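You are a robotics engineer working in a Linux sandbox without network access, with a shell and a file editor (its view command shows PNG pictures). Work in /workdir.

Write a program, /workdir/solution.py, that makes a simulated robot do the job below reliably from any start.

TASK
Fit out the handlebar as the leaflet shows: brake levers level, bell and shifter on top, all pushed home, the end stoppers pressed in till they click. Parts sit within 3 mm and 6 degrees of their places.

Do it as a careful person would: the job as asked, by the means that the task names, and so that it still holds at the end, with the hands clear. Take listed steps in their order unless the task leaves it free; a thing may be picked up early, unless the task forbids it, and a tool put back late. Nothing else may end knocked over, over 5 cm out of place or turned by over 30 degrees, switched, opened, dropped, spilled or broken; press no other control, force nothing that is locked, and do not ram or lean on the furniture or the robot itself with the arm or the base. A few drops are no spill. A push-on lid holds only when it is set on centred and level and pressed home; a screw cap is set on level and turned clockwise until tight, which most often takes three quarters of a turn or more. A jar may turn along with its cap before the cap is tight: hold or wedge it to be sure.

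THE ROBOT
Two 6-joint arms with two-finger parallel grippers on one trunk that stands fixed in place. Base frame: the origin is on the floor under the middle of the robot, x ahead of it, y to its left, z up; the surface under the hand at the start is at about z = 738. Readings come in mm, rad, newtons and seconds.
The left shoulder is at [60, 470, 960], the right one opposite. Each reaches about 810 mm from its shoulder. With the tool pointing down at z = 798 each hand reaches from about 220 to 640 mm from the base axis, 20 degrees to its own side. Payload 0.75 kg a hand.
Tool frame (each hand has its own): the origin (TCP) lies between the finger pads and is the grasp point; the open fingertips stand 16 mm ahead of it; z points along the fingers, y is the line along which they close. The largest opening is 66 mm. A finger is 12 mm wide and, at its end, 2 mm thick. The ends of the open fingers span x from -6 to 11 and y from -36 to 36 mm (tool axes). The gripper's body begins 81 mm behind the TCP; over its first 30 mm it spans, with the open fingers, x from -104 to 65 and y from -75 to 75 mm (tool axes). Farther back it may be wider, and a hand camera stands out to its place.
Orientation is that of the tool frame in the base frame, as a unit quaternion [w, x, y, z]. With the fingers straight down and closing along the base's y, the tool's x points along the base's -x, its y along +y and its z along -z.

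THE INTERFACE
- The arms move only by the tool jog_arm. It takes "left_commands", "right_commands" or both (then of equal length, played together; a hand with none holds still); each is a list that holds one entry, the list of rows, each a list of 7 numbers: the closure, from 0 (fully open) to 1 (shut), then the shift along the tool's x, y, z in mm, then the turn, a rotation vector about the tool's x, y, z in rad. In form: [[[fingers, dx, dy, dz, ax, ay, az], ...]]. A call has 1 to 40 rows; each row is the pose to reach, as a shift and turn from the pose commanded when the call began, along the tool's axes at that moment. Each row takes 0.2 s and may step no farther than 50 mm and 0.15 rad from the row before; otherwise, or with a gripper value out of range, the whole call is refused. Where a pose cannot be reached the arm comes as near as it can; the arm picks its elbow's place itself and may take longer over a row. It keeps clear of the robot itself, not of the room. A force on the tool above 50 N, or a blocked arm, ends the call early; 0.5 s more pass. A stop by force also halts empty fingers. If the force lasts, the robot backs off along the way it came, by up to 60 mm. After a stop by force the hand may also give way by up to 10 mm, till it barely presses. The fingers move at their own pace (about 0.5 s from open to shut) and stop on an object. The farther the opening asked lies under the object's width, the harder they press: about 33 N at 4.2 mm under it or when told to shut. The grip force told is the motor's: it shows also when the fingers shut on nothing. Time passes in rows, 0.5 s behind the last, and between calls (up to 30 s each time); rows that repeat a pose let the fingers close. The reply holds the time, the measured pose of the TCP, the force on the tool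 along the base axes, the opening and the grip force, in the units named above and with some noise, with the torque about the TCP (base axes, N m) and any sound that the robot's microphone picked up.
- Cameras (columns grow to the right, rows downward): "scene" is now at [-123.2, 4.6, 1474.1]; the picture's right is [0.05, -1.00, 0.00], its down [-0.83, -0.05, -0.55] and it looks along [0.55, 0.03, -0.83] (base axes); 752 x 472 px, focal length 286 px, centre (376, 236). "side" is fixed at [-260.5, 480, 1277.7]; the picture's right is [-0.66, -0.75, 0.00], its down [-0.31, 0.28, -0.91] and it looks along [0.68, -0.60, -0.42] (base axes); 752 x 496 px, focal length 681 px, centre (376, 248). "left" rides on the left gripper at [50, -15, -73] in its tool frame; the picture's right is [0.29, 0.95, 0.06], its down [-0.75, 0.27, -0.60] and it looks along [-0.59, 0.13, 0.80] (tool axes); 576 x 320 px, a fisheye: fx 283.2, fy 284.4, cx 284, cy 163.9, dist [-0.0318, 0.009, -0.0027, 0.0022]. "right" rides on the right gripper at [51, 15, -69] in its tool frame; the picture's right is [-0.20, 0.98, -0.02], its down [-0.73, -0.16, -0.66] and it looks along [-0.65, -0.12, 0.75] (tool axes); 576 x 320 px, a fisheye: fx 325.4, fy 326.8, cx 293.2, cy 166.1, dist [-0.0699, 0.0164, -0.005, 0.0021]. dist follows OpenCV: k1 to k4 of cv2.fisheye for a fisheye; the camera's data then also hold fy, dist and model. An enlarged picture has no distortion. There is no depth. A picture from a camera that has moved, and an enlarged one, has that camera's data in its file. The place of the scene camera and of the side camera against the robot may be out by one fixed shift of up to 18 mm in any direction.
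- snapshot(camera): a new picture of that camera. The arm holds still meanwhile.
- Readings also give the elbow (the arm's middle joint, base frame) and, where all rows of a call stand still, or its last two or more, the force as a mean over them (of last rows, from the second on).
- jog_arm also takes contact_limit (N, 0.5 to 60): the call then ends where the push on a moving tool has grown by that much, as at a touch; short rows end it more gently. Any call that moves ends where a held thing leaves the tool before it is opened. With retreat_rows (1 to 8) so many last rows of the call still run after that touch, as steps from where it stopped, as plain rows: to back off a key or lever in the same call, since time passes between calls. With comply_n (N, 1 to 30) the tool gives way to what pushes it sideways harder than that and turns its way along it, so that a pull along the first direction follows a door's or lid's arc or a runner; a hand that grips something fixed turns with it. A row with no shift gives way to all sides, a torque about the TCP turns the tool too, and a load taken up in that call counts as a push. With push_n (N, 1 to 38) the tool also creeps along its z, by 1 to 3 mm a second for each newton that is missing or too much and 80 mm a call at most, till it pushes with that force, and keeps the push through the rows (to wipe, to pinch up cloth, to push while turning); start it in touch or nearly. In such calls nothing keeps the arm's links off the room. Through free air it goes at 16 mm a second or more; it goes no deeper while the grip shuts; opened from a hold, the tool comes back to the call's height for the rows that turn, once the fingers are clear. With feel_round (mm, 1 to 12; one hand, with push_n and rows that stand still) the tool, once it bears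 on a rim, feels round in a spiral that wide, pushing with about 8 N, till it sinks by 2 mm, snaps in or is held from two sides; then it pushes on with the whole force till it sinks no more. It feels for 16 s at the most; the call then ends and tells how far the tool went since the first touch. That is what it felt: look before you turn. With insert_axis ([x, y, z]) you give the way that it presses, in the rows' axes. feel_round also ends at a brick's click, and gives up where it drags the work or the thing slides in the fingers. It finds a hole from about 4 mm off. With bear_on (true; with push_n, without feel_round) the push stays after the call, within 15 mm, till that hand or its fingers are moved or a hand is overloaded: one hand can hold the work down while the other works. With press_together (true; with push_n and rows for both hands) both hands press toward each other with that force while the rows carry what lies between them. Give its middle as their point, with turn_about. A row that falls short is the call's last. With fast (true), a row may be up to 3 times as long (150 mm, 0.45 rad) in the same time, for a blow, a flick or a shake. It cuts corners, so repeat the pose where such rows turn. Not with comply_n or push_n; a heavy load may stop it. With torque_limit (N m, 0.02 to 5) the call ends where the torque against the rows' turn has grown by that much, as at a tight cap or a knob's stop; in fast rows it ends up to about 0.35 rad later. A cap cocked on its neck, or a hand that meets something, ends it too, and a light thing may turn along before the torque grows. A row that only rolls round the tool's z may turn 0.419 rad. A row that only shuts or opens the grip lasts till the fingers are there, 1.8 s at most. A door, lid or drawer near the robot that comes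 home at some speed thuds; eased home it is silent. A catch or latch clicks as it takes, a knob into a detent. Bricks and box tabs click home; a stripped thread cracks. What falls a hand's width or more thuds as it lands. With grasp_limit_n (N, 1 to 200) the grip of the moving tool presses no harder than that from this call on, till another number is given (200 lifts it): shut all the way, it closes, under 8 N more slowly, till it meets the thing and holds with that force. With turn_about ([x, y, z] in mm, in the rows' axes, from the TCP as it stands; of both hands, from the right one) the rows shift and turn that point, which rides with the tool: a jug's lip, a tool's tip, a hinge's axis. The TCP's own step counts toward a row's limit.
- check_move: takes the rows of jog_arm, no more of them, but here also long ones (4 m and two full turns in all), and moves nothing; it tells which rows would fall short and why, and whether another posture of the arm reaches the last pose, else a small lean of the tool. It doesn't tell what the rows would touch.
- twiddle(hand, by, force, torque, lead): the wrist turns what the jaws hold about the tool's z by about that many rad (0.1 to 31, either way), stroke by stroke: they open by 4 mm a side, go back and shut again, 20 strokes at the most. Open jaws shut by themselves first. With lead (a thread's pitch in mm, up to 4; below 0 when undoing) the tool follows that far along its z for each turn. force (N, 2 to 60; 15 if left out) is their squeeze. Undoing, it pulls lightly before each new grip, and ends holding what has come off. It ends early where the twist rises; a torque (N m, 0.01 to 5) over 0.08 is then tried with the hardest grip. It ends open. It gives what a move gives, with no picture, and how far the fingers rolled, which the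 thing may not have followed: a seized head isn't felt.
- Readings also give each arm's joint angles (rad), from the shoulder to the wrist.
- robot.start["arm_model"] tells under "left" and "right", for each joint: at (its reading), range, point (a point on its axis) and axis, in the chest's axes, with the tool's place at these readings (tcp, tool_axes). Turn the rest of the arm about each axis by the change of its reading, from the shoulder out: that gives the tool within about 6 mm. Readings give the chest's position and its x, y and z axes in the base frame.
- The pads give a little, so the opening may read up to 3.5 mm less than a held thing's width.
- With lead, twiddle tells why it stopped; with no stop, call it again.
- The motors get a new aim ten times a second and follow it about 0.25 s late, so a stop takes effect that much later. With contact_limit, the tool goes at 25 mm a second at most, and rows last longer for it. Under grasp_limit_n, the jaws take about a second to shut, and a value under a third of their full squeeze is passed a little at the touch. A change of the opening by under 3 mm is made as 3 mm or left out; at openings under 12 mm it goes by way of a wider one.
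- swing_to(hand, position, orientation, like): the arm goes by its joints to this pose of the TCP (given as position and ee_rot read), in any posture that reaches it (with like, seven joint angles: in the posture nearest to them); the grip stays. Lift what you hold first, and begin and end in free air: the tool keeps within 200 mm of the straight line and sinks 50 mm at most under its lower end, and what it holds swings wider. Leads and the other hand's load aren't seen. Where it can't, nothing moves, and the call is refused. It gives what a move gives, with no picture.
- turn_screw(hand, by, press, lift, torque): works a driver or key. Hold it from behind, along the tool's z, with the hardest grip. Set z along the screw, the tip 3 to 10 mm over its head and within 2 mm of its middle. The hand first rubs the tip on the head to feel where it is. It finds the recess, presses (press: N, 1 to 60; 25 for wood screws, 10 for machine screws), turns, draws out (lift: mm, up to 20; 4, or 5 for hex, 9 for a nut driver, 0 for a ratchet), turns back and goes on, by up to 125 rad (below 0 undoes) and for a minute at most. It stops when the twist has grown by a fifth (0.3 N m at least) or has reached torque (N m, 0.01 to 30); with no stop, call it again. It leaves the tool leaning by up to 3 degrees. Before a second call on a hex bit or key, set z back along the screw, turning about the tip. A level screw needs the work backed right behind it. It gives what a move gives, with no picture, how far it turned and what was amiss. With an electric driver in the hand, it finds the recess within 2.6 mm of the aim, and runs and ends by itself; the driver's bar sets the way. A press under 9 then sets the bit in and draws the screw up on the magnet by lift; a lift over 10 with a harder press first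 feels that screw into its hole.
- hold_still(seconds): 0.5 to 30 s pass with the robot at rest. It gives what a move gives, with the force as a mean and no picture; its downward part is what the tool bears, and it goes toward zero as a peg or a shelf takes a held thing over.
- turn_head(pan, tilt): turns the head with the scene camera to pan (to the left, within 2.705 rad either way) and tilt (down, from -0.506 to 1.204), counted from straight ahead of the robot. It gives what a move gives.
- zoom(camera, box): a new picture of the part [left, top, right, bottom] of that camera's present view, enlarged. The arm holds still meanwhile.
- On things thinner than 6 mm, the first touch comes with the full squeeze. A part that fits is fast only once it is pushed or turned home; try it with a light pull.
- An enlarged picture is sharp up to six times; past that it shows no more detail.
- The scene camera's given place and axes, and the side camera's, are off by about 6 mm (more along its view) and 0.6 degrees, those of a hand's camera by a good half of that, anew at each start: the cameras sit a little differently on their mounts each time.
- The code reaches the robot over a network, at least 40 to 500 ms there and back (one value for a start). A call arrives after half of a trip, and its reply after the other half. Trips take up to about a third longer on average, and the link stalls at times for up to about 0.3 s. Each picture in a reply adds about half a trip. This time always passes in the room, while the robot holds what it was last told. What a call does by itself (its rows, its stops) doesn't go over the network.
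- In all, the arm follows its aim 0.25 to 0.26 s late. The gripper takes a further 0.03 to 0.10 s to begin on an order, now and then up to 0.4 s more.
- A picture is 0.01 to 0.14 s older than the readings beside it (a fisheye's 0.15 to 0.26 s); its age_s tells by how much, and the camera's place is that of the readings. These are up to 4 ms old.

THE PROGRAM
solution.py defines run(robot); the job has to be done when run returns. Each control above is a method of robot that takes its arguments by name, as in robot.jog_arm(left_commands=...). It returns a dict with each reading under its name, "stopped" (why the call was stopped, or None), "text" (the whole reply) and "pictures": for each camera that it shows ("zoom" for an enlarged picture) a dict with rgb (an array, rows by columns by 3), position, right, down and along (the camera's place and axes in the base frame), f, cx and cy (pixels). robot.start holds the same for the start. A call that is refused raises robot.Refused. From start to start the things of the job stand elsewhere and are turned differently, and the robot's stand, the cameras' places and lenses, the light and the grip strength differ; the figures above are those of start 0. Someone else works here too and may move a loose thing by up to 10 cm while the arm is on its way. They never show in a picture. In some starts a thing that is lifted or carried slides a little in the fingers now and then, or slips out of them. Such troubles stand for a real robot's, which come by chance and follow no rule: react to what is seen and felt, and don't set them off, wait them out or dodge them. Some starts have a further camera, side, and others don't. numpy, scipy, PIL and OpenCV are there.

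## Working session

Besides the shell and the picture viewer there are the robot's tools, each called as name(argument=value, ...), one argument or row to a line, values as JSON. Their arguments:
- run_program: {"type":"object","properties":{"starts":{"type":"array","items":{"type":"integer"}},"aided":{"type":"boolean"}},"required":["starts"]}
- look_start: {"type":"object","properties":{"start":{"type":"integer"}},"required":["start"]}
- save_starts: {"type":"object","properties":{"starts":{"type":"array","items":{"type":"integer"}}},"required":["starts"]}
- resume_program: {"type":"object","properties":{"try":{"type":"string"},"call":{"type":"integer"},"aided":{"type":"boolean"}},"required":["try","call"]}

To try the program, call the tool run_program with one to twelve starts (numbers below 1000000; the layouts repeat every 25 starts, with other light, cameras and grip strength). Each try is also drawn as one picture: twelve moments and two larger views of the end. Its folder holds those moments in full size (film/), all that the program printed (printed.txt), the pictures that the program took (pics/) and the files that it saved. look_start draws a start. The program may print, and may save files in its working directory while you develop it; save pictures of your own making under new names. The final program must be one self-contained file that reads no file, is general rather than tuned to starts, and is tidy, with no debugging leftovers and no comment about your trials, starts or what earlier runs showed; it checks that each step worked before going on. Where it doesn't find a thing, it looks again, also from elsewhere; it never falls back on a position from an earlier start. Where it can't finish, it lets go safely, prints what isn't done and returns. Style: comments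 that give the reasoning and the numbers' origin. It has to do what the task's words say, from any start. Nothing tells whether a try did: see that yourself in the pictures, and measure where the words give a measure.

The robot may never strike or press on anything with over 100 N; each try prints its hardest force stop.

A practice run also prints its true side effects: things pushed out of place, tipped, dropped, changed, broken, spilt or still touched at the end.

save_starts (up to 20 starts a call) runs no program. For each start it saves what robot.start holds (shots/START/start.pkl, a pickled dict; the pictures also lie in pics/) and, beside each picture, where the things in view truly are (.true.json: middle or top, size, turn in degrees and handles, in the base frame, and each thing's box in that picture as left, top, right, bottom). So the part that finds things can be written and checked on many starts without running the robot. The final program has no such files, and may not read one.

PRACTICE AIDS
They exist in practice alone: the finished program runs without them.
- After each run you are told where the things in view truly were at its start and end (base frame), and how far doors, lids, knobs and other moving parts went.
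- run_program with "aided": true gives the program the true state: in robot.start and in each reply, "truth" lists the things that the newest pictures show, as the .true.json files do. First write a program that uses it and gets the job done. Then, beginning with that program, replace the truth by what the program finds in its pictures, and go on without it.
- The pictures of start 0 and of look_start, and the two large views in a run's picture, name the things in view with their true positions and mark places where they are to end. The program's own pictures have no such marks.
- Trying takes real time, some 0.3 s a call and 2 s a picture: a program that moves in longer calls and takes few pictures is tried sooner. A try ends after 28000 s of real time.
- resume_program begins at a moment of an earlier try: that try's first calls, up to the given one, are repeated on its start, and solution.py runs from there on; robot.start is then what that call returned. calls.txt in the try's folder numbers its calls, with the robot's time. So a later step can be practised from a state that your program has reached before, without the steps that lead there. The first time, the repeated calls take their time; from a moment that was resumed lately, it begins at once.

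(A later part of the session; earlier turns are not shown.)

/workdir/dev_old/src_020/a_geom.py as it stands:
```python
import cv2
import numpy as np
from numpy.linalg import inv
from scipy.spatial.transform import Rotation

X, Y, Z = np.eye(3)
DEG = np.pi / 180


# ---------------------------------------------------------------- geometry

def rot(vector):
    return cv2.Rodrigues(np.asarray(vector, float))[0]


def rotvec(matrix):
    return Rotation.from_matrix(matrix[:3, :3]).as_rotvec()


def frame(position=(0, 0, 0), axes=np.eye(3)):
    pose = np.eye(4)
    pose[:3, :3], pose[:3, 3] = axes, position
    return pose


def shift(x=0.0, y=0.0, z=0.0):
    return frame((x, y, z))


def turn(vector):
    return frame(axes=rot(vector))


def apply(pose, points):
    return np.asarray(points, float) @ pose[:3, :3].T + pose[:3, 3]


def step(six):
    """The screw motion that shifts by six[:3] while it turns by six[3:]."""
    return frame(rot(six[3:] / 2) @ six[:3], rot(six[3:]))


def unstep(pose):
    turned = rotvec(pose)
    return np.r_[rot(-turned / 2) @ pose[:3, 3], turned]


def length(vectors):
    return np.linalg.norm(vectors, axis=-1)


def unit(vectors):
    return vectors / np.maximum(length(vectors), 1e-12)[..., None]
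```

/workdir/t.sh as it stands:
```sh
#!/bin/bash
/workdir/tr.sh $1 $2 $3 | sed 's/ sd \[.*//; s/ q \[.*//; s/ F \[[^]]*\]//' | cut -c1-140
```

```bash
cd /workdir && cat src/a_geom.py src/b_mesh.py src/c_kit.py src/d_fit.py
```

```text
import re
from collections import Counter
from contextlib import suppress
from itertools import product

import cv2
import numpy as np
from numpy.linalg import inv
from scipy.spatial import cKDTree
from scipy.spatial.transform import Rotation

X, Y, Z = np.eye(3)
DEG = np.pi / 180


# ---------------------------------------------------------------- geometry

def rot(vector):
    return cv2.Rodrigues(np.asarray(vector, float))[0]


def rotvec(matrix):
    return Rotation.from_matrix(matrix[:3, :3]).as_rotvec()


def frame(position=(0, 0, 0), axes=np.eye(3)):
    pose = np.eye(4)
    pose[:3, :3], pose[:3, 3] = axes, position
    return pose


def shift(x=0.0, y=0.0, z=0.0):
    return frame((x, y, z))


def turn(vector):
    return frame(axes=rot(vector))


def apply(pose, points):
    return np.asarray(points, float) @ pose[:3, :3].T + pose[:3, 3]


def step(six):
    """The screw motion that shifts by six[:3] while it turns by six[3:]."""
    return frame(rot(six[3:] / 2) @ six[:3], rot(six[3:]))


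def unstep(pose):
    turned = rotvec(pose)
    return np.r_[rot(-turned / 2) @ pose[:3, 3], turned]


def length(vectors):
    return np.linalg.norm(vectors, axis=-1)


def unit(vectors):
    return vectors / np.maximum(length(vectors), 1e-12)[..., None]


# ------------------------------------------------------------------ shapes
# A skin is a grid of points, rings by corners, closed round each ring.

def lathe(centre, axis, profile, corners=40):
    """Skin of a turned body; the profile runs (place along the axis, radius) up its outside."""
    axis = unit(np.asarray(axis, float))
    across = unit(np.cross(axis, X if abs(axis[0]) < 0.9 else Z))
    angle = np.arange(corners) * 2 * np.pi / corners
    spokes = np.outer(np.cos(angle), across) + np.outer(np.sin(angle), np.cross(axis, across))
    return np.array([centre + along * axis + radius * spokes for along, radius in profile])


def rod(centre, axis, start, end, radius, corners=24):
    return lathe(centre, axis, [(start, 0), (start, radius), (end, radius), (end, 0)], corners)


def block(low, high, rounding):
    """Skin of a box with rounded edges: a ball whose eight octants are drawn apart."""
    low, high = np.add(low, rounding), np.subtract(high, rounding)
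    quarter = np.linspace(0, np.pi / 2, 5)
    posts = [(high[0], high[1]), (low[0], high[1]), (low[0], low[1]), (high[0], low[1])]
    rings = [[(x + rounding * np.cos(up) * np.cos(a + k * np.pi / 2),
               y + rounding * np.cos(up) * np.sin(a + k * np.pi / 2), z + rounding * np.sin(up))
              for k, (x, y) in enumerate(posts) for a in quarter]
             for z, ups in ((low[2], quarter - np.pi / 2), (high[2], quarter)) for up in ups]
    return capped(rings)


def capped(rings):
    rings = np.asarray(rings, float)
    ends = np.broadcast_to(rings[[0, -1]].mean(1, keepdims=True), (2,) + rings.shape[1:])
    return np.concatenate([ends[:1], rings, ends[1:]])


def blade(path, half_width, half_height):
    """Skin of an oval rod bent along a path in the x-y plane."""
    path = np.c_[path, np.zeros(len(path))]
    runs = unit(np.diff(path, axis=0))
    ways = unit(np.r_[runs[:1], runs] + np.r_[runs, runs[-1:]])
    angle = np.arange(20) * np.pi / 10
    return capped([point + np.outer(np.cos(angle), half_width * np.cross(Z, way))
                   + np.outer(np.sin(angle), half_height * Z) for point, way in zip(path, ways)])


def mirrored(skins):
    return [skin[:, ::-1] * [1, -1, 1] for skin in skins]


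def strewn(quads):
    """Points all over these faces, one to 5 square mm."""
    area = np.cumsum(length(np.cross(quads[:, 2] - quads[:, 0], quads[:, 3] - quads[:, 1])) / 2)
    a, b, c, d = quads[np.searchsorted(area, np.arange(0, area[-1], 5))].transpose(1, 0, 2)
    u, v = np.random.default_rng(0).random((2, len(a), 1))
    return (1 - v) * (a + u * (b - a)) + v * (d + u * (c - d))


class Shape:
    """Skins joined into one rigid thing, with what is needed to draw its outline from anywhere."""

    def __init__(self, skins):
        points, quads, edges, sides, owner = [], [], [], [], []
        for number, skin in enumerate(skins):
            rings, corners = skin.shape[:2]
            at = sum(map(len, points)) + np.arange(rings * corners).reshape(rings, corners)
            face = sum(map(len, quads)) + np.arange((rings - 1) * corners).reshape(-1, corners)
            onward = np.roll(at, -1, 1)
            points.append(skin.reshape(-1, 3))
            quads.append(np.stack([at[:-1], onward[:-1], onward[1:], at[1:]], -1).reshape(-1, 4))
            for ends, faces in (((at[1:-1], onward[1:-1]), (face[:-1], face[1:])),
                                ((at[:-1], at[1:]), (np.roll(face, 1, 1), face))):
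                edges.append(np.stack(ends, -1).reshape(-1, 2))
                sides.append(np.stack(faces, -1).reshape(-1, 2))
                owner.append(np.full(len(edges[-1]), number))
        self.points, self.quads = np.concatenate(points), np.concatenate(quads)
        self.middle = (self.points.min(0) + self.points.max(0)) / 2
        self.radius = length(self.points - self.middle).max()
        corner = self.points[self.quads]
        self.normals = unit(np.cross(corner[:, 2] - corner[:, 0], corner[:, 3] - corner[:, 1]))
        self.levels = np.sum(self.normals * corner.mean(1), 1)
        self.cloud = strewn(corner)
        edges, sides = np.concatenate(edges), np.concatenate(sides)
        real = (length(self.normals[sides]).min(1) > 0.5) & (
            length(np.diff(self.points[edges], axis=1)[:, 0]) > 1e-3)
        self.edges, self.sides, self.owner = edges[real], sides[real], np.concatenate(owner)[real]
        # A fold of over 35 degrees shows as a step in the shading.
        self.sharp = np.prod(self.normals[self.sides], axis=1).sum(1) < np.cos(35 * DEG)

    def facing(self, pose):
        """Which faces are turned to the camera; pose is the shape's in the camera's frame."""
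        return self.normals @ inv(pose)[:3, 3] > self.levels + 1e-9

    def hides(self, pose, points, slack):
        """Which of these points (camera frame) lie more than slack behind the shape."""
        hidden = np.zeros(len(points), bool)
        near = np.flatnonzero(length(np.cross(unit(points), apply(pose, self.middle))) < 1.1 * self.radius)
        if not len(near):
            return hidden
        points, front = points[near], self.facing(pose)
        corner = apply(pose, self.points)[self.quads[front]]
        normal = self.normals[front] @ pose[:3, :3].T
        ahead = corner[..., 2].min(1) > 1
        flat = corner[..., :2] / np.maximum(corner[..., 2:], 1)
        low = np.where(ahead[:, None], flat.min(1), -np.inf).astype(np.float32)
        high = np.where(ahead[:, None], flat.max(1), np.inf).astype(np.float32)
        u, v = (points[:, :2] / points[:, 2:]).astype(np.float32).T[..., None]
        ray, face = np.nonzero((u > low[:, 0]) & (u < high[:, 0]) & (v > low[:, 1]) & (v < high[:, 1]))
        walls = np.cross(corner, np.roll(corner, -1, 1))
        inside = (np.einsum('nkj,nj->nk', walls[face], points[ray]) <= 1e-9).all(1)
        ray, face = ray[inside], face[inside]
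        reach = np.sum(normal * corner.mean(1), 1)[face] / np.minimum(
            np.sum(normal[face] * unit(points[ray]), 1), -1e-9)
        hidden[near[ray[reach < length(points[ray]) - slack]]] = True
        return hidden



# The kit, measured in pictures. It comes a few percent larger or smaller as a whole, so it is
# given in its own millimetres, in which the board is 310 by 620. The kit's frame lies in the
# middle of the board's top, x away from the robot, y to the left. A part's frame lies in the
# middle of its ring (the stopper's under its head), turned as it sits on the bar's left half.

ORIGIN = np.zeros(3)
BAR = np.array([95.3, 0, 125.8])
BAR_END, BAR_SHOULDER, BAR_RADIUS = 238.4, 85.1, 11.1


def ring(width):
    half = [(0, 11.42), (1 - width / 2, 11.42), (-width / 2, 12.4), (-width / 2, 15.45)]
    return lathe(ORIGIN, Y, half + [(-along, radius) for along, radius in half[::-1]])


def stand_skins():
    tube = [(22, 15.9), (44, 15.9), (BAR_SHOULDER, 13.25), (BAR_SHOULDER, BAR_RADIUS), (150, BAR_RADIUS),
            (200, BAR_RADIUS), (BAR_END - 1.35, BAR_RADIUS), (BAR_END, 10.3), (BAR_END, 9.25), (150, 9.25)]
    post = [(14.4, 22), (29.7, 22), (29.7, 14.3), (105.8, 14.3), (105.8, 19.4), (145, 19.4), (145, 16),
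            (149.2, 16), (149.2, 0)]
    return [block((10, -119.7, 0), (140, 119.7, 14.4), 1.5), lathe(40.1 * X, Z, post),
            block((52, -14, 111.8), (83, 14, 139.8), 3), rod(BAR, Y, -22, 22, 20.5, 40),
            lathe(BAR, Y, tube), lathe(BAR, -Y, tube)]


def cradle_skins():
    """The blocks on the board in which the parts lie ready."""
    rails = [(-120, 10, 181, 269, 15), (-120, 10, 112, 127, 15), (-120, 10, 50, 57, 15), (-120, 6, 35, 46, 20),
             (-40, 10, 160, 177, 15)]
    left = [block((x + offset, y0, 0), (x + offset + 4, y1, top), 0.2)
            for x, gap, y0, y1, top in rails for offset in (-gap - 4, gap)]
    left += [block((-59, 58, 0), (-30, 82, 5), 0.2), block((13, 231, 0), (28, 249, 20), 0.2)]
    return left + mirrored(left)


def ground(points):
    """The height of the board, or beside it of the table, under each point."""
    return np.where((abs(points[..., :2]) < (155, 310)).all(-1), 0, -12.4)


def lever_skins():
    return [ring(17.9), block((13.5, -8.5, -7.8), (49.5, 8.5, 7.8), 2),
            block((30.5, 5.6, -7.7), (53.6, 21.7, 7.7), 3),
            lathe(41 * X, Y, [(-30, 0), (-30, 5), (-21, 5), (-21, 3), (-8.5, 3)], 20),
            blade([(44, 18.6), (60.2, 33.9), (60, 86.5), (68.8, 104.6)], 2.5, 6)]


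def footed_ring():
    return [ring(15.8), block((-11, -8.4, -22), (11, 8.4, -13.5), 1)]


def bell_skins():
    dome = [(20.9, 0), (20.9, 22.45), (27.6, 22.45), (35.6, 19.3), (41.3, 10.8), (44.1, 3), (44.1, 0)]
    return footed_ring() + [lathe(ORIGIN, Z, dome), block((-31, -4, 17), (-8, 4, 20.5), 1)]


def shifter_skins():
    dial = [(19.1, 0), (19.1, 17), (32.4, 17), (33.45, 16.55), (33.9, 15.5), (33.9, 0)]
    return footed_ring() + [lathe(ORIGIN, Z, dial), block((-39.9, -5.9, 23.3), (-12, 5.9, 30.8), 2.5)]


def grip_skins():
    half = [(0, 11.6), (-54.1, 11.6), (-54.1, 15.2), (-51.9, 15.6), (-17, 15.6)]
    return [lathe(ORIGIN, Y, half + [(-along, radius) for along, radius in half[::-1]])]


def stopper_skins():
    barbs = [(crest + along, radius) for crest in (-15, -10, -5) for along, radius in ((0, 8.8), (2.5, 8.45))]
    head = [(0, 8.45), (0, 15.5), (7.05, 15.5), (9.6, 9.3), (9.7, 0)]
    return [lathe(ORIGIN, Y, [(-18, 0), (-18, 7.35)] + barbs + head)]


def finger_skins(sections):
    """One shut finger in true mm and tool axes, from sections (z, x from, x to, y from, y to)."""
    return [capped([[(x1, y1, z), (x0, y1, z), (x0, y0, z), (x1, y0, z)] for z, x0, x1, y0, y1 in sections])]


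BOARD = block((-155, -310, -0.6), (155, 310, 0), 0.25)
CRADLES = Shape(cradle_skins())
FINGER_TIP = [(-26, -17.8, 14.9, 3.95, 20), (16, -3.2, 7, 0, 0.1)]
FINGER_ROOT = [(-81, -24, 20, 8, 28), (-56, -29, 26, 6.5, 27), (-44, -25, 28, 5.4, 26), (-35, -21.5, 26, 4.6, 25),
               (-30, -19.7, 17.5, 4.1, 23)]
FINGERS = {1: Shape(finger_skins(FINGER_ROOT + FINGER_TIP)),
           -1: Shape(mirrored(finger_skins(FINGER_ROOT + FINGER_TIP)))}
# The room that the whole hand takes, in the same terms: body, camera, fingers.
HAND = np.array([(-78, -110, 72, -99, 60), (-77, -30, 72, -99, 30), (-57, -30, 72, -99, 30), (-56, -29, 27, 6, 26),
                 (-26, -17, 14, 4, 20), (14.5, -2.5, 6.3, 0, 0)])

# ------------------------------------------------------- fitting to pictures

GOOD_FIT, FAIR_FIT, POOR_FIT = 0.66, 0.5, 0.38


class View:
    """An enlarged, and so undistorted, picture with its colour gradients."""

    def __init__(self, picture, scale=1.0):
        self.picture = picture
        self.rgb = cv2.resize(picture['rgb'], None, fx=scale, fy=scale, interpolation=cv2.INTER_AREA)
        self.f = scale * picture['f']
        self.centre = scale * np.array([picture['cx'], picture['cy']]) - 0.5
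        self.size = np.array(self.rgb.shape[1::-1])
        # The root evens out the contrast of edges in dark and in bright parts.
        tone = cv2.GaussianBlur(16 * np.sqrt(self.rgb.astype(np.float32) + 8), (0, 0), 0.9)
        self.slopes = [cv2.Sobel(tone, cv2.CV_32F, 1 - k, k, scale=1 / 8) for k in (0, 1)]

    def project(self, points):
        return self.centre + self.f * points[..., :2] / np.maximum(points[..., 2:], 1e-3)

    def shows(self, pixels, margin=3):
        return ((pixels > margin) & (pixels < self.size - 1 - margin)).all(-1)

    def contrast(self, pixels, normals):
        """Strength of an edge that runs square to each normal, at its row of pixels."""
        nu, nv = normals.T.astype(np.float32)[..., None, None]
        tangents = normals[:, None, ::-1] * [-1, 1]
        du, dv = (sum(cv2.remap(slope, (pixels + k * tangents).astype(np.float32), None, cv2.INTER_LINEAR)
                      for k in (-1.5, 0, 1.5)) / 3 for slope in self.slopes)
        return np.maximum(length(du * nu + dv * nv) - 1.5 * length(dv * nu - du * nv), 0)


class Outline:
    """Evenly spaced points on those edges of a shape that a view should show."""

    def __init__(self, view, shape, pose, screens=(), spacing=5.0):
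        self.view = view
        front = shape.facing(pose)[shape.sides]
        rim = front[:, 0] != front[:, 1]
        chosen = np.flatnonzero(rim | (shape.sharp & front[:, 0]))
        ends = apply(pose, shape.points)[shape.edges[chosen]]
        span = view.f * length(np.diff(unit(ends), axis=1)[:, 0]) / spacing
        total = np.cumsum(span)
        marks = np.arange(0.5, total[-1])
        index = np.searchsorted(total, marks)
        share = 1 - (total[index] - marks) / span[index]
        edge = chosen[index]
        first, second = shape.points[shape.edges[edge]].transpose(1, 0, 2)
        points = first + share[:, None] * (second - first)
        seen = apply(pose, points)
        keep = np.flatnonzero((seen[:, 2] > 10) & view.shows(view.project(seen)))
        keep = keep[~shape.hides(pose, seen[keep], 0.4)]
        for screen, place in screens:
            keep = keep[~screen.hides(place, seen[keep], 0.4)]
        self.edge, self.share, self.points = edge[keep], share[keep], points[keep]
        self.rim, self.owner = rim[self.edge], shape.owner[self.edge]
        # The plane through the lens and an edge gives the edge's normal in the picture.
        plane = np.cross(seen[keep], (second - first)[keep] @ pose[:3, :3].T)
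        outward = shape.normals[shape.sides[self.edge]].sum(1) @ pose[:3, :3].T
        self.normals = unit(plane[:, :2] * np.where(np.sum(plane * outward, 1) < 0, -1, 1)[:, None])
        self.pixels = view.project(seen[keep])
        self.weight = np.where(self.rim, 1.0, 0.5)

    def search(self, reach):
        """Notes, along each point's normal, the strongest few edges within reach pixels."""
        steps = np.arange(-reach - 1, reach + 2.0)
        strength = self.view.contrast(self.pixels[:, None] + steps[:, None] * self.normals[:, None],
                                      self.normals)
        before, here, after = strength[:, :-2], strength[:, 1:-1], strength[:, 2:]
        peak = np.where((here > before) & (here >= after), here, 0)
        place = steps[1:-1] + 0.5 * (after - before) / np.maximum(2 * here - before - after, 1e-6)
        best = np.argsort(-peak, axis=1)[:, :4]
        peak = np.take_along_axis(peak, best, 1)
        self.offsets = np.where(peak > 0, np.take_along_axis(place, best, 1), 1e3)
        # Grain gives slopes of about 1; a real edge has several times that.
        self.belief = peak ** 2 / (peak ** 2 + 2.5 ** 2) * np.sqrt(peak / (peak[:, :1] + 1e-6))

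    def match(self, pose, blur):
        """Each point's miss in pixels, and the trust in it."""
        moved = np.sum((self.view.project(apply(pose, self.points)) - self.pixels) * self.normals, 1)
        misses = self.offsets - moved[:, None]
        odds = self.belief * np.exp(-0.5 * np.minimum((misses / blur) ** 2, 60))
        return np.sum(odds * misses, 1) / (odds.sum(1) + 1e-12), odds.max(1)

    def slopes(self, pose):
        """By how many pixels a step of the pose moves each point along its normal."""
        seen = apply(pose, self.points)
        pull = np.c_[self.normals, -np.sum(self.normals * seen[:, :2], 1) / seen[:, 2]]
        pull = (pull * (self.view.f / seen[:, 2:])) @ pose[:3, :3]
        return np.c_[pull, np.cross(self.points, pull)]


class Fit:
    """A fitted pose, its scatter, and the share and number of outline points that lie on edges."""

    def __init__(self, pose, scatter, score=0.0, count=0):
        self.pose, self.scatter, self.score, self.count = pose, scatter, score, count
        # By chance alone up to a third of the points lie on edges. Going by the count beyond that, and
        # not by the share, a fit gains nothing by hiding a faint part of the shape.
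        self.merit = count * (1 - 0.33 / max(score, 0.01))


def scatter_of(mm, degrees):
    """Covariance of a pose that is unsure by so much along and about its three axes."""
    return np.diag(np.r_[np.ones(3) * mm, np.ones(3) * degrees * DEG] ** 2)


def fit(view, shape, prior, scatter, screens=(), start=None, blurs=(6, 3, 1.5, 1)):
    """Moves a shape (poses in the camera's frame) till its outline lies on the view's edges.

    scatter tells how far it may be off the prior. Edges attract from blur pixels away, less at
    each stage; screens are other shapes, with their poses, that may hide some of it.
    """
    pose = prior if start is None else start
    stiffness = inv(scatter)
    for blur in blurs:
        outline = Outline(view, shape, pose, screens, 4 + blur)
        if len(outline.points) < 8:
            return Fit(prior, scatter)
        outline.search(int(2.5 * blur + 2))
        for _ in range(7):
            (miss, trust), slope = outline.match(pose, blur), outline.slopes(pose)
            # Neighbouring points err alike, so each counts for a quarter of a measurement.
            weighted = slope.T * (outline.weight * trust / (trust + 0.2) / (2 * blur) ** 2)
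            information = weighted @ slope + stiffness
            pull = weighted @ miss + stiffness @ unstep(inv(pose) @ prior)
            pose = pose @ step(np.linalg.solve(information, pull))
    return Fit(pose, inv(information), np.average(trust, weights=outline.weight), outline.weight @ trust)


def best_fit(view, shape, prior, scatter, screens=()):
    """The best of several fits, the more the less sure the prior is: one may catch wrong edges."""
    outline = Outline(view, shape, prior, screens, 10)
    if len(outline.points) < 8:
        return Fit(prior, scatter)
    slope = outline.slopes(prior)
    tries = int(min(2 + np.mean(np.sum(slope @ scatter * slope, 1)) / 15, 24))
    draws = np.random.default_rng(0).normal(size=(tries, 6)) @ np.linalg.cholesky(scatter).T
    best = fit(view, shape, prior, scatter, screens, prior, (4, 2))
    for draw in draws:
        best = max(best, fit(view, shape, prior, scatter, screens, prior @ step(draw), (10, 5, 2)), key=merit)
    # A round body fits at any angle, so the best fit is also tried turned.
    for draw in draws[:12]:
        best = max(best, fit(view, shape, prior, scatter, screens, best.pose @ turn(1.5 * draw[3:]), (6, 2)), key=merit)
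    return fit(view, shape, prior, scatter, screens, best.pose, (2, 1.3, 1))


def merit(found):
    return found.merit


def sweep(view, camera, shape, poses, reach, most=4):
    """Shifts each pose over a level grid, reach mm each way, and gives the likeliest places."""
    found = []
    for pose in poses:
        seen = inv(camera) @ pose
        outline = Outline(view, shape, seen, (), 2.5)
        if len(outline.points) < 8:
            continue
        some = slice(None, None, 1 + len(outline.points) // 200)
        steps = np.arange(-reach, reach, 1.5 * length(seen[:3, 3]) / view.f)
        shifts = np.stack(np.meshgrid(steps, steps, 0), -1).reshape(-1, 3)
        pixels = view.project(apply(seen, outline.points[some])[:, None] + shifts @ camera[:3, :3])
        strength = view.contrast(pixels, outline.normals[some])
        votes = np.average(strength / (strength + 4), 0, outline.weight[some])
        found.append(((votes.max() - 0.2) * np.sqrt(outline.weight.sum()), frame(shifts[votes.argmax()]) @ pose))
    return [pose for _, pose in sorted(found, key=lambda vote: -vote[0])[:most]]


def recognise(view, camera, shape, poses, reach, screens):
    """The best fit near any of these poses; the sweep is made where the shape is 45 pixels across."""
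    seen = apply(inv(camera) @ poses[0], shape.middle)
    coarse = View(view.picture, min(1, 22 / min(shape.radius, 50) * length(seen) / view.f))
    guesses = [inv(camera) @ guess for guess in sweep(coarse, camera, shape, poses, reach, 50)]
    blur = 1.5 * view.f / coarse.f
    rough = [fit(view, shape, guess, scatter_of(6, 12), screens, None, (blur, blur / 2, 1.5)) for guess in guesses]
    fine = [best_fit(view, shape, found.pose, scatter_of(3, 8), screens) for found in sorted(rough, key=merit)[-4:]]
    return max(fine, key=merit, default=Fit(np.eye(4), np.eye(6)))


def blots(view, camera, known):
    """Where, about 12 mm over the board, things stand out from their surroundings and are not known."""
    pixel = view.f / length(camera[:3, 3])
    odd = length(view.rgb - cv2.medianBlur(view.rgb, int(80 * pixel) | 1).astype(np.float32))
    explained = np.zeros(odd.shape, np.uint8)
    pixels = view.project(apply(inv(camera), known))
    columns, rows = pixels[view.shows(pixels)].round().astype(int).T
    explained[rows, columns] = 1
    odd *= 1 - cv2.dilate(explained, np.ones((int(9 * pixel),) * 2))
    odd = cv2.GaussianBlur(np.minimum(odd / np.percentile(view.rgb, 80), 1), (0, 0), 9 * pixel)
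    rows, columns = np.nonzero((odd == cv2.dilate(odd, np.ones((int(50 * pixel),) * 2))) & (odd > 0.2))
    rays = np.c_[np.c_[columns, rows] - view.centre, np.full(len(rows), view.f)] @ camera[:3, :3].T
    return camera[:3, 3] + rays * (12 - camera[2, 3]) / np.minimum(rays[:, 2:], -1)
```

```bash
cd /workdir && cat dev/harness.py dev/t5.py dev/t6.py dev/t8.py mk.sh ev.sh s.sh; cat dev/p1.py dev/p3.py; ls runs
```

```text
import pickle, os, sys, time, json, copy
np.set_printoptions(suppress=True,linewidth=200,precision=1)
LOG=[];FITS=[];N=[0]
class Rec:
    def __init__(s,robot):
        s.r=robot; s.start=robot.start; s.Refused=robot.Refused; s.truth=robot.start.get('truth')
    def __getattr__(s,n):
        f=getattr(s.r,n)
        def g(**k):
            N[0]+=1;r=f(**k)
            for p in r.get('pictures',{}).values(): p['n']=N[0]
            LOG.append((N[0],n,k,{a:b for a,b in r.items() if a!='pictures'}))
            if r.get('truth') and n in('zoom','snapshot'): s.truth=r['truth']
            extra=[l for l in r['text'].split('\n') if not l.startswith(('left_','right_','clock','chest','head','left joints','right joints')) and 'times; it has' not in l]
            if extra or r['stopped']: say('TEXT',n,r['stopped'],extra)
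            return r
        return g
def say(*a):
    with open('trace.txt','a') as f: print(N[0],*a,file=f)
KEPT={}
def keep(shape): KEPT[id(shape)]=shape;return shape.__dict__
_bf=best_fit
def best_fit(view,shape,prior,scatter,screens=()):
    t=time.process_time();f=_bf(view,shape,prior,scatter,screens)
    o=Outline(view,shape,f.pose,screens,4)
    FITS.append((view.picture.get('n'),o.pixels.astype(np.float32),f.score,len(shape.points),f.pose,prior,scatter,keep(shape),[(keep(a),b) for a,b in screens]))
    d=unstep(inv(prior)@f.pose)
    say('  fit',SHAPES.get(len(shape.points),'stand' if len(shape.points)>1500 else '?'),'%.2f n%d'%(f.score,f.count),d[:3],d[3:]/DEG,'chi %.1f'%np.sqrt(d@inv(scatter)@d),'sd',np.sqrt(np.diag(f.scatter))*np.r_[1,1,1,57,57,57],'%.1fs'%(time.process_time()-t))
    return f
SHAPES={len(p.shape.points):p.kind for p in leaflet_order()}
def push(self):
    """The force (N) with which the fingertips press, as the joints' springs tell it."""
    droop, play = (self.lag_terms(self.q, 1) * self.lags).T
    levers = self.chain(self.q)[1][:3].T / STIFFNESS[:, None]
    weighted = levers.T / (play ** 2 + 0.003 ** 2)
    force = np.linalg.solve(weighted @ levers + np.eye(3) / 20 ** 2, weighted @ (self.aim - self.q - droop))
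    return force @ self.kit[:3, :3]

Arm.push=push
_pl=Arm.play
def _play(self,path,*a,**k):
    r=_pl(self,path,*a,**k);g=self.hand(path[-1]);h=self.hand()
    say(self.name[0],sys._getframe(1).f_code.co_name,'at',h[:3,3],'err',(h-g)[:3,3],rotvec(h@inv(g))/DEG,'P',np.round(self.push()),'w',self.width,'q',np.round(self.q/DEG).astype(int))
    return r
Arm.play=_play
_be=Arm.bear
def _bear(self,g,force):
    r=_be(self,g,force);h=self.hand()
    say(self.name[0],'bear',force,'at',h[:3,3],'err',(h-g)[:3,3],rotvec(h@inv(g))/DEG,'P',np.round(self.push()),'F',np.round(self.reply[self.name+'_wrist_force']),'w',self.width)
    return r
Arm.bear=_bear
JOB=[None];_ji=Job.__init__
def _init(self,rb): _ji(self,rb);JOB[0]=self
Job.__init__=_init
PK=('pose','threaded','mounted','lost','sought','back')
def checkpoint(job,name):
    st=dict(n=N[0],arms={s:{k:v for k,v in a.__dict__.items() if k!='robot'} for s,a in job.arms.items()},
       parts=[dict({k:getattr(p,k) for k in PK},holder=p.holder and p.holder.side) for p in job.parts])
    pickle.dump(st,open(f'cp_{name}.pkl','wb'));say('CHECKPOINT',name)
def restore(rb,path):
    st=pickle.load(open(path,'rb'));N[0]=st['n'];now=rb.start
    rb.start=pickle.load(open('/workdir/shots/0/start.pkl','rb'));job=Job(rb);rb.start=now
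    for s,a in job.arms.items(): a.__dict__.update(st['arms'][s]);job.heard.update(a.heard if s>0 and a.heard is not job.heard else {});a.heard=job.heard
    for p,d in zip(job.parts,st['parts']):
        p.holder=job.arms.get(d['holder'])
        for k in PK:
            if k in d: setattr(p,k,d[k])
        p.threaded|=p.mounted
    job.rebuild()
    return job
def resumed(rb):
    cp=open('/workdir/dev/cp.txt').read().split();clock=rb.start['clock']
    return restore(rb,min(cp,key=lambda c:abs(max(a['reply']['clock'] for a in pickle.load(open(c,'rb'))['arms'].values())-clock)))
def traced(name):
    f=getattr(Job,name)
    def g(self,*a,**k):
        t=time.process_time();say('>>',name,*[x.name for x in a if hasattr(x,'name')])
        try: r=f(self,*a,**k)
        except Trouble as e: say('TROUBLE',name,e);raise
        if time.process_time()-t>3 and name.startswith('plan'): say('<<',name,'%.0fs'%(time.process_time()-t))
        if name=='calibrate': checkpoint(self,'cal%d'%N[0])
        if name=='fit_out': checkpoint(self,a[0].name.replace(' ','_'))
        if name in('clear','find'): checkpoint(self,name+str(N[0]))
        return r
    setattr(Job,name,g)
for n_ in 'calibrate fit_out clear find inspect lay_right set_down mount press_stopper plan_place wiggle'.split(): traced(n_)
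def where(part,t=''):
    p=part.place(JOB[0].arms[part.side])
    say('PART',part.name,t,p[:3,3]-BAR,'axis',p[[0,2],1]/DEG,'roll %.1f'%(np.arctan2(-p[2,0],p[0,0])/DEG))
_me=Job.measure
def _measure(self,arm,view,part,*a,**k):
    r=_me(self,arm,view,part,*a,**k);where(part,truly(part,arm));return r
Job.measure=_measure
def truly(part,arm):
    tr=JOB[0].robot.truth
    if not tr: return ''
    c=apply(arm.kit@step(arm.errors[KIT]),arm.errors[SIZE]*apply(inv(arm.board())@part.place(arm),part.shape.middle))
    t=[t for t in tr if t['name'].endswith(part.kind)]
    if not t: return ''
    t=min(t,key=lambda t:length(np.array(t['centre'])-c));h=np.diff(t['foot_top_z'])[0]
    return '(true %s%s)'%(np.array(t['centre']).astype(int),'' if part.round else ' |roll| %.1f'%((h-t['size'][1]-abs(t['tilt']-90)*DEG*t['size'][2])/t['size'][0]/DEG))
real_run=run
def run(robot):
    rb=Rec(robot)
    try: main(rb)
    finally: pickle.dump((LOG,FITS),open('log.pkl','wb'))
def main(rb): real_run(rb)
def main(rb):
    job=resumed(rb)
    try:
        for p in job.parts:
            if not p.mounted: job.fit_out(p)
    except Trouble as t: print(N[0],p.name,t)
_l=Job.latch
def latch(job,p):
    _l(job,p);a=p.holder;ys=[];y0=p.along()-p.side*a.hand()[1,3]
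    def en(n):
        job.see_threaded(p);ys.append((n,p.along()-p.side*a.hand()[1,3]-y0));return ys[-1][1]>3
    job.press(a,-p.side*Y,range(8,24,2),en,1.5*rot(40*DEG*Y)@-Z);print(p.name,a.width,' '.join('%d:%.1f'%y for y in ys))
Job.latch=latch
def main(rb):
    job=Job(rb);job.calibrate()
    try:
        for p in job.parts[:2]: job.mount(p) if job.plan(p) else 0
    except Trouble as t: print(t)
#!/bin/bash
cd /workdir; cat src/[a-h]*.py dev/harness.py dev/$1.py > solution.py; python -m py_compile solution.py
#!/bin/bash
# events of runs
for d in /workdir/runs/$1*; do echo "== $(basename $d): $(grep -h ">>\|TROUBLE\|TEXT" $d/trace.txt | grep -v ">> fit_out\|stops so far\|>> plan_place\|>> clear" | sed "s/TEXT jog_arm None \['heard: \([a-z]*\)'\]/\1/; s/>> mount //; s/>> //; s/left /l./g; s/right /r./g; s/TEXT jog_arm stopped in row [0-9]* //" | cut -c1-${2:-50} | tr '\n' ';')"; done
#!/bin/bash
# short trace of one arm: s.sh run from to l|r
o=r; [ "$4" = r ] && o=l
/workdir/t.sh $1 $2 $3 | grep -v " $o bear\| $o move\| $o travel\|CHECKP" | sed 's/ chi .*//; s/ w 66.*//' | cut -c1-112 | awk '{k=$1 $2 $3} /fit/ && k==p {printf " /%s",$4; next} {p=k; printf "\n%s",$0}'; echo
exec(open('/workdir/dev/lib.py').read())
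for run in sorted(glob.glob('/workdir/runs/01[89]*')):
    class R: start=pickle.load(open('/workdir/shots/0/start.pkl','rb'))
    if 'job' not in dir(): job=Job(R)
    st=pickle.load(open(run+'/cp_cal.pkl','rb'));out=[];t=time.time()
    for s,a in job.arms.items(): a.__dict__.update(st['arms'][s])
    for p in job.parts: p.mounted=False;p.pose=p.cradle
    job.rebuild();L,F=pickle.load(open(run+'/log.pkl','rb'));first=[f for f in F if f[6][0,0]==100]
    for p,f in zip(job.parts,first): p.pose=p.cradle@inv(f[5])@f[4]
    for p in job.parts:
        ok=job.plan(p);a=job.arms[p.side]
        out.append('%d/%d/%d'%(p.grasps.index(p.grasp),p.back,roll(p.pose)*p.round) if ok else 'NO-'+p.kind);p.mounted=True;p.pose=on_bar(p.side,p.home);job.rebuild()
    print(run.split('start')[1],' '.join(out),'%.0fs'%(time.time()-t))
exec(open('/workdir/dev/lib.py').read())
class R: start=pickle.load(open('/workdir/shots/0/start.pkl','rb'))
job=Job(R);print(job.arms[1].low/DEG,job.arms[1].high/DEG,job.arms[1].shoulder,job.arms[1].links)
def layouts():
    for n in range(25):
        tr=json.load(open(glob.glob(f'/workdir/shots/{n}/**/*scene.true.json',recursive=True)[0]))
        tr=tr if isinstance(tr,list) else tr['things']
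        try: K,s=truthframe(tr)
        except IndexError: continue
        for a in job.arms.values(): a.begin(K);a.errors[SIZE]=s
        yield n
if __name__=='__main__':
  for n in layouts():
    print(n,' | '.join(' ; '.join(' '.join('%d'%min(9,max(-1,10*a.ease(on_bar(sd,97)@sided(leaning(b,o)@shift(z=d),sd)))) for o in (-16,-8,0,10,20)) for b,d in((50,4),(68,15),(90,38))) for sd,a in job.arms.items()).replace('-1','-'))
003_start4
004_start9
005_start9
006_start9
007_start18
007_start4
007_start9
008_start9
009_start9
010_start9
011_start9
012_start9
013_start9
014_start9
015_start9
016_start18
016_start9
017_start9
018_start0
018_start1
018_start18
018_start2
018_start3
018_start5
018_start6
018_start7
019_start1
019_start10
019_start11
019_start12
019_start13
019_start14
019_start15
019_start16
019_start17
019_start19
019_start23
019_start8
020_start0
020_start10
020_start17
021_start18
021_start2
022_start2
023_start2
024_start1
024_start16
024_start18
024_start2
025_start1
025_start2
```

View /workdir/start0/pics/000_scene.png

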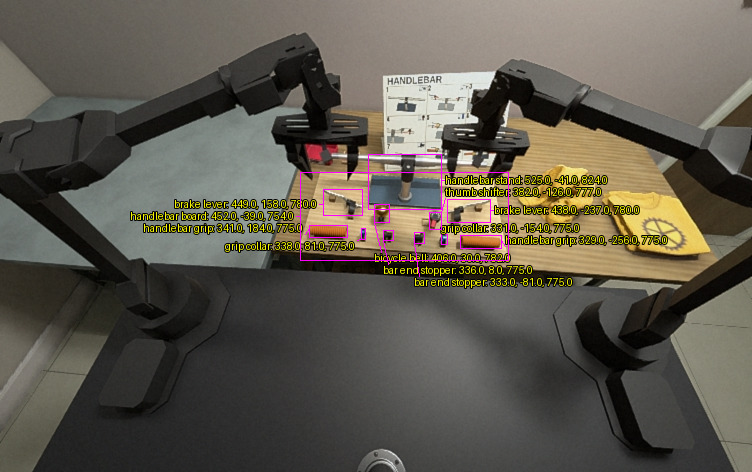

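run_program(
  starts=[1,2],
  aided=true,
)

```text
start 1: the program ran to its end; ended at 124 s after 51 calls; force stops 0; side effects: bar stand is still touched; brake lever left is still touched; picture: runs/026_start1/film.png
truly, at the start (base frame, mm): grip collar middle [292.0, 135.0, 784.0], turned 6.0 degrees; handlebar grip middle [282.0, 236.0, 784.0], turned -174.0 degrees; grip collar middle [315.0, -96.0, 784.0], turned 6.0 degrees; handlebar grip middle [325.0, -198.0, 784.0], turned -174.0 degrees; brake lever middle [391.0, 225.0, 789.0], turned 10.0 degrees; bicycle bell middle [367.0, 115.0, 791.0], turned 1.0 degrees; bar end stopper middle [299.0, 63.0, 784.0], turned 6.0 degrees; brake lever middle [430.0, -165.0, 789.0], turned 1.0 degrees; thumb shifter middle [370.0, -20.0, 786.0], turned 11.0 degrees; bar end stopper middle [308.0, -24.0, 784.0], turned 6.0 degrees; handlebar stand middle [491.0, 38.0, 833.0], turned -84.0 degrees; handlebar board middle [419.0, 31.0, 763.0], turned -84.0 degrees
truly, at the end (base frame, mm): grip collar middle [292.0, 135.0, 784.0], turned 6.0 degrees; handlebar grip middle [282.0, 236.0, 784.0], turned -174.0 degrees; grip collar middle [315.0, -96.0, 784.0], turned 6.0 degrees; handlebar grip middle [326.0, -198.0, 784.0], turned -174.0 degrees; brake lever middle [514.0, 312.0, 877.0], turned 11.0 degrees; bicycle bell middle [368.0, 115.0, 791.0], turned 1.0 degrees; bar end stopper middle [300.0, 63.0, 784.0], turned 6.0 degrees; brake lever middle [431.0, -165.0, 789.0], turned 2.0 degrees; thumb shifter middle [371.0, -20.0, 786.0], turned 11.0 degrees; bar end stopper middle [308.0, -25.0, 784.0], turned 6.0 degrees; rusty bearing middle [633.0, 258.0, 771.0], turned 96.0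 degrees; handlebar stand middle [494.0, 38.0, 833.0], turned -85.0 degrees; handlebar leaflet middle [730.0, -11.0, 882.0], turned -73.0 degrees; handlebar board middle [420.0, 31.0, 763.0], turned -84.0 degrees; scrap tray middle [679.0, 372.0, 760.0], turned -89.0 degrees; yellow cycling jersey middle [567.0, -461.0, 783.0], its own corners (two of the hem, then the upper outer ends) [[598.0, -518.0, 749.0], [546.0, -472.0, 749.0], [568.0, -354.0, 749.0], [604.0, -433.0, 749.0]], the middle of its top edge [587.0, -443.0, 825.0], 17% lying open
stopped in row 5 (left hand): the arm was blocked; the commanded pose is now the measured one

start 2: the program ran to its end; ended at 355 s after 197 calls; force stops 1, the hardest at 50 N; side effects: bar stand is still touched; brake lever right is still touched; picture: runs/026_start2/film.png
truly, at the start (base frame, mm): grip collar middle [263.0, 211.0, 780.0], turned 14.0 degrees; handlebar grip middle [238.0, 306.0, 780.0], turned -166.0 degrees; grip collar middle [318.0, -7.0, 780.0], turned 14.0 degrees; handlebar grip middle [342.0, -102.0, 780.0], turned -166.0 degrees; brake lever middle [345.0, 305.0, 782.0], turned 16.0 degrees; bicycle bell middle [338.0, 182.0, 786.0], turned 14.0 degrees; bar end stopper middle [280.0, 143.0, 780.0], turned 14.0 degrees; brake lever middle [438.0, -55.0, 784.0], turned 10.0 degrees; thumb shifter middle [364.0, 53.0, 781.0], turned 14.0 degrees; bar end stopper middle [301.0, 61.0, 780.0], turned 14.0 degrees; handlebar stand middle [467.0, 147.0, 827.0], turned -76.0 degrees; handlebar board middle [399.0, 130.0, 759.0], turned -76.0 degrees; rusty bearing middle [576.0, 386.0, 768.0], turned 104.0 degrees
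truly, at the end (base frame, mm): grip collar middle [264.0, 212.0, 780.0], turned 14.0 degrees; handlebar grip middle [239.0, 307.0, 780.0], turned -166.0 degrees; grip collar middle [319.0, -6.0, 780.0], turned 14.0 degrees; handlebar grip middle [343.0, -101.0, 780.0], turned -166.0 degrees; brake lever middle [481.0, 278.0, 874.0], turned 15.0 degrees; bicycle bell middle [339.0, 183.0, 786.0], turned 14.0 degrees; bar end stopper middle [281.0, 144.0, 780.0], turned 14.0 degrees; brake lever middle [545.0, 39.0, 873.0], turned 16.0 degrees; thumb shifter middle [365.0, 54.0, 781.0], turned 14.0 degrees; bar end stopper middle [302.0, 62.0, 780.0], turned 14.0 degrees; handlebar stand middle [469.0, 148.0, 827.0], turned -75.0 degrees; handlebar board middle [400.0, 131.0, 759.0], turned -76.0 degrees; rusty bearing middle [576.0, 386.0, 768.0], turned 104.0 degrees; scrap tray middle [607.0, 492.0, 758.0], turned -82.0 degrees; handlebar leaflet middle [779.0, 108.0, 882.0], turned -84.0 degrees; yellow cycling jersey middle [618.0, -334.0, 779.0], its own corners (two of the hem, then the upper outer ends) [[657.0, -386.0, 746.0], [599.0, -349.0, 746.0], [603.0, -229.0, 746.0], [651.0, -301.0, 745.0]], the middle of its top edge [635.0, -314.0, 821.0], 17% lying open
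left lever 31.5 8:0.1 10:0.1 12:0.2 14:0.2 16:0.2 18:0.4 20:0.4 22:0.5
stopped in row 4 (right hand): the force on the tool passed its limit at 50 N (the readings are from after the stop); the commanded pose is now the measured one
```

```bash
cd /workdir && ./s.sh 026_start1 28 52 l; ./s.sh 026_start2 160 200 r
```

```text
30 l move at [-41.3 161 40] err [1.2 -0.9 -1.4] [-0.2 0.2 0.1] P [2 -1 1] w 42.0
31 fit lever 0.75 n161 [-0 -0.1 0] [-0.1 0.2 0] /0.75
31 PART left lever (true [391 225 789] |roll| 19.4) [-131.5 164 -96.8] axis [3 17.9] roll 22.3
32 l move at [-33.2 166.6 25.5] err [1 0.2 -0.6] [0.4 -0 0.1] P [3 -1 -6] w 42.0
34 l move at [-33.8 168 67.1] err [-0.8 1.4 -3.2] [0.2 0.5 0.2] P [-2 0 8] w 33.0
35 fit lever 0.75 n164 [0.9 0 0.3] [0.3 0.6 -0.2] /0.75
35 PART left lever (true [392 226 829] |roll| 18.6) [-130.8 165.5 -54.7] axis [3.4 18.2] roll 23.3
36 l travel at [98.5 279.9 123.9] err [-0.2 1.3 1.6] [-0.2 -0.2 0.3] P [8 -3 -4] w 33.0
37 fit stand 0.59 n24 [0.3 -0.7 -0.2] [-0 0 -0.4] /0.60
37 fit lever 0.76 n167 [-0.1 0 0.1] [0 0.2 -0.1] /0.76
37 PART left lever (true [505 347 883] |roll| 0.7) [-2.8 280.2 2] axis [-0.6 -0.2] roll 0.0
38 l move at [98.1 258.4 121.5] err [-0.6 -0.2 -0.6] [-0.3 -0 0.3] P [-2 1 1] w 33.0
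39 fit stand 0.56 n30 [-0.4 0.3 -0.5] [0.1 0 -0.1] /0.54
39 fit lever 0.75 n165 [-0 -0 -0] [-0 -0 0] /0.75
39 PART left lever (true [509 325 880] |roll| 0.7) [-0.6 257.2 -0.6] axis [-0.4 -0.4] roll -0.0
40 l move at [99.5 251.3 122.4] err [0.8 -0.2 0.2] [-0.1 0.1 0.1] P [-3 1 3] w 33.0
41 l move at [99.8 243.4 120.7] err [1 3.8 -1.5] [-0 0.2 0.6] P [-5 -0 6] w 32.8
42 fit stand 0.61 n22 [-0.1 -0.1 0.1] [-0.1 -0 0.1] /0.57
42 fit lever 0.77 n176 [-0.5 0.5 0.1] [-10.4 -6.1 -9] /0.76
42 PART left lever (true [518 307 877] |roll| 6.2) [1.1 242.6 -1.3] axis [8.9 -9.8] roll -6.7
43 l move at [101 243.7 119.9] err [2.4 14.2 -2.1] [1.3 0.8 1.8] P [0 -9 5] w 32.6
44 fit stand 0.72 n34 [0.4 -0.2 -0.2] [-0 0 0]
44 fit lever 0.32 n60 [0.1 3.4 -0.7] [-3.1 1.7 -0.6] /0.72
44 PART left lever (true [518 307 876] |roll| 5.5) [1.4 242.4 -1.5] axis [8.5 -9.3] roll -5.7
44 >> wiggle left lever
45 l wiggle at [100 244.1 119.5] err [-0.1 4.6 -0.6] [0.4 0.4 0.3] P [0 -3 1] w 31.9
46 l move at [100.1 242.1 119.3] err [-0 11.5 -0.9] [1.4 1 1.5] P [3 -8 -0] w 31.2
47 fit stand 0.82 n42 [-0.1 -0.1 -0.2] [-0 0 0.1]
47 fit lever 0.24 n46 [-0.1 4.9 0.1] [-1.3 3 -1.8] /0.50
47 PART left lever (true [514 309 870] |roll| 1.6) [0.6 242.4 -2.6] axis [2.6 -14.8] roll 19.4
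47 >> wiggle left lever
48 l wiggle at [103.2 242.5 123] err [0.9 4.6 1.1] [-2.4 -1.8 2] P [0 -4 3] w 29.0
49 l move at [104.2 238.6 123] err [1.9 9.6 1.1] [-2.4 -2.1 3.3] P [2 -9 5] w 29.0
50 fit stand 0.58 n35 [0.1 -0.2 -0] [-0.1 0 -0] /0.74
50 fit lever 0.22 n27 [-0.1 3.6 -0.2] [-0.5 -1.9 -1.1] /0.60
50 PART left lever (true [513 312 878] |roll| 14.1) [0 241.8 -2] axis [-2.3 -13.4] roll -16.8
50 >> wiggle left lever
51 TEXT jog_arm stopped in row 5 (left hand): the arm was blocked; the commanded pose is now the measured one ['
51 TROUBLE wiggle stopped in row 5 (left hand): the arm was blocked; the commanded pose is now the measured one
51 TROUBLE mount stopped in row 5 (left hand): the arm was blocked; the commanded pose is now the measured one

160 r bear [0 2 0] at [99.1 -98.6 123.4] err [0.1 0.2 -0.1] [-0.4 0.1 -0.1] P [3 4 -0] w 31.5
162 r bear [0 8 0] at [99.5 -98.1 123.4] err [0.5 0.5 -0.1] [-0.3 -0.1 0.2] P [-2 7 -1] w 31.5
163 fit stand 0.79 n139 [0 0.2 0.1] [0 0 0.1]
163 fit lever 0.65 n64 [0.5 -0.2 -0.5] [0.5 0.7 0] /0.72
163 PART right lever (true [544 36 876] |roll| 9.1) [1.2 -98.8 -0.7] axis [0 0.4] roll 0.1
165 r bear [-1.9 11 -2.3] at [99.4 -98.1 123.4] err [0.4 0.3 -0] [-0.5 -0.2 0.2] P [-3 11 -4] w 31.1
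166 fit stand 0.79 n139 [0.3 0.3 -0] [-0 0 0]
166 fit lever 0.68 n65 [0.4 -0.4 -0.5] [0.2 -0.2 -0.1] /0.73
166 PART right lever (true [544 36 876] |roll| 9.1) [0.4 -99.2 -0.6] axis [0.1 0.2] roll 0.3
168 r bear [-4.8 14 -5.7] at [99.6 -98.3 123.4] err [0.6 0.1 -0.1] [-0.7 -0.3 0.4] P [-8 13 -10] w 31.1
169 fit stand 0.79 n138 [0.5 0 -0.1] [-0 -0 -0]
169 fit lever 0.70 n66 [0.4 0 -0.6] [0.5 -0.2 0.3] /0.75
169 PART right lever (true [544 37 876] |roll| 9.1) [0.4 -99.1 -0.6] axis [-0.3 0.5] roll 0.1
171 r bear [-7.7 17 -9.2] at [99.2 -98.1 123.3] err [0.2 0.2 -0.2] [-0.8 -0.2 0.6] P [-12 15 -11] w 31.1
172 fit stand 0.79 n139 [-0 0.1 -0.1] [0 0 -0]
172 fit lever 0.63 n83 [0.3 -0.3 -0.6] [-0.1 -6.7 -0] /0.74
172 PART right lever (true [544 37 876] |roll| 9.1) [0.3 -99.1 -0.6] axis [0 -0.1] roll -6.8
173 r bear [0 9 0] at [99.3 -98.3 123.4] err [0 -0.2 0.1] [-0.4 0.2 0.5] P [-6 6 5] w 31.1
175 r bear [0 0 0] at [99.4 -98.5 123.4] err [0 -0.2 -0] [-0.2 0 -0.1] P [3 2 -1] w 31.1
177 r move at [98.8 -108.6 123.9] err [-0.1 0.5 1.1] [0.1 -0.2 -0.1] P [-0 -1 -1] w 31.1
178 r move at [98.9 -98.6 123.3] err [-0.1 -1.5 0.5] [0.1 0.1 -0.1] P [-3 -1 1] w 31.1
179 fit stand 0.81 n142 [-0.3 -0.3 0.2] [-0.1 0.1 -0]
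179 fit lever 0.66 n86 [0.4 0.1 -0.4] [0.6 1.4 -0.1] /0.71
179 PART right lever (true [545 37 873] |roll| 2.8) [0.4 -99.4 -0.4] axis [0.1 0.6] roll 0.2
180 r bear [0 2 0] at [99.2 -98.3 123.1] err [0.1 0.2 0] [-0.4 0.2 -0.2] P [6 7 -2] w 31.1
182 r bear [0 8 0] at [100 -97.9 123.1] err [0.9 0.4 -0] [-0.6 0 0.1] P [4 11 -3] w 31.1
183 fit stand 0.81 n145 [0.6 0.2 0.1] [0 0 0.1]
183 fit lever 0.61 n80 [0.5 -0.1 -0.3] [0.1 0.1 -0.5] /0.68
183 PART right lever (true [545 37 873] |roll| 2.1) [1.4 -98.4 -0.8] axis [-0.9 0] roll 0.3
185 r bear [-1.9 11 -2.3] at [99.8 -97.8 122.8] err [0.7 0.4 -0.3] [-0.9 -0.2 0.2] P [2 15 -9] w 31.1
186 fit stand 0.80 n143 [0.3 0.1 -0.2] [-0 0 -0]
186 fit lever 0.60 n79 [0.5 -0.8 -0.4] [0 0.1 -0.2] /0.69
186 PART right lever (true [545 38 873] |roll| 2.8) [1.5 -98.2 -0.9] axis [-0.8 -0.2] roll 0.4
188 r bear [-4.8 14 -5.7] at [99.3 -97.6 123.1] err [0.2 0.3 -0] [-1 -0.1 0.4] P [-2 17 -9] w 31.1
189 fit stand 0.80 n142 [-0 0.3 0.1] [0 0 0]
189 fit lever 0.62 n82 [0.5 -0.6 -0.4] [-0.1 -0.4 0.1] /0.69
189 PART right lever (true [545 38 873] |roll| 2.1) [1.4 -98.2 -0.8] axis [-1.2 -0.2] roll 0.4
191 r bear [-7.7 17 -9.2] at [99.3 -97.6 122.9] err [0.2 0.3 -0.2] [-1.1 -0.1 0.5] P [-6 19 -11] w 31.1
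192 fit stand 0.81 n143 [0.1 0.1 -0] [-0 0 0]
192 fit lever 0.60 n81 [0.4 -0.8 -0.4] [0 -0.4 -0.1] /0.71
192 PART right lever (true [545 38 873] |roll| 2.1) [0.4 -98.8 -0.4] axis [0.1 0] roll 0.5
194 r bear [-10.6 20 -12.6] at [99.7 -97.5 122.5] err [0.6 0.4 -0.6] [-1.2 -0 0.9] P [-13 19 -11] w 31.1
195 fit stand 0.80 n145 [0.3 0.3 0] [0.1 0 -0.1]
195 fit lever 0.61 n80 [0.5 0.1 -0.5] [0.1 0.8 0.1] /0.68
195 PART right lever (true [545 39 873] |roll| 1.4) [1.5 -97.6 -0.9] axis [-1 0.1] roll 1.6
197 TEXT jog_arm stopped in row 4 (right hand): the force on the tool passed its limit at 50 N (the readings are
197 TROUBLE mount stopped in row 4 (right hand): the force on the tool passed its limit at 50 N (the readings ar
```

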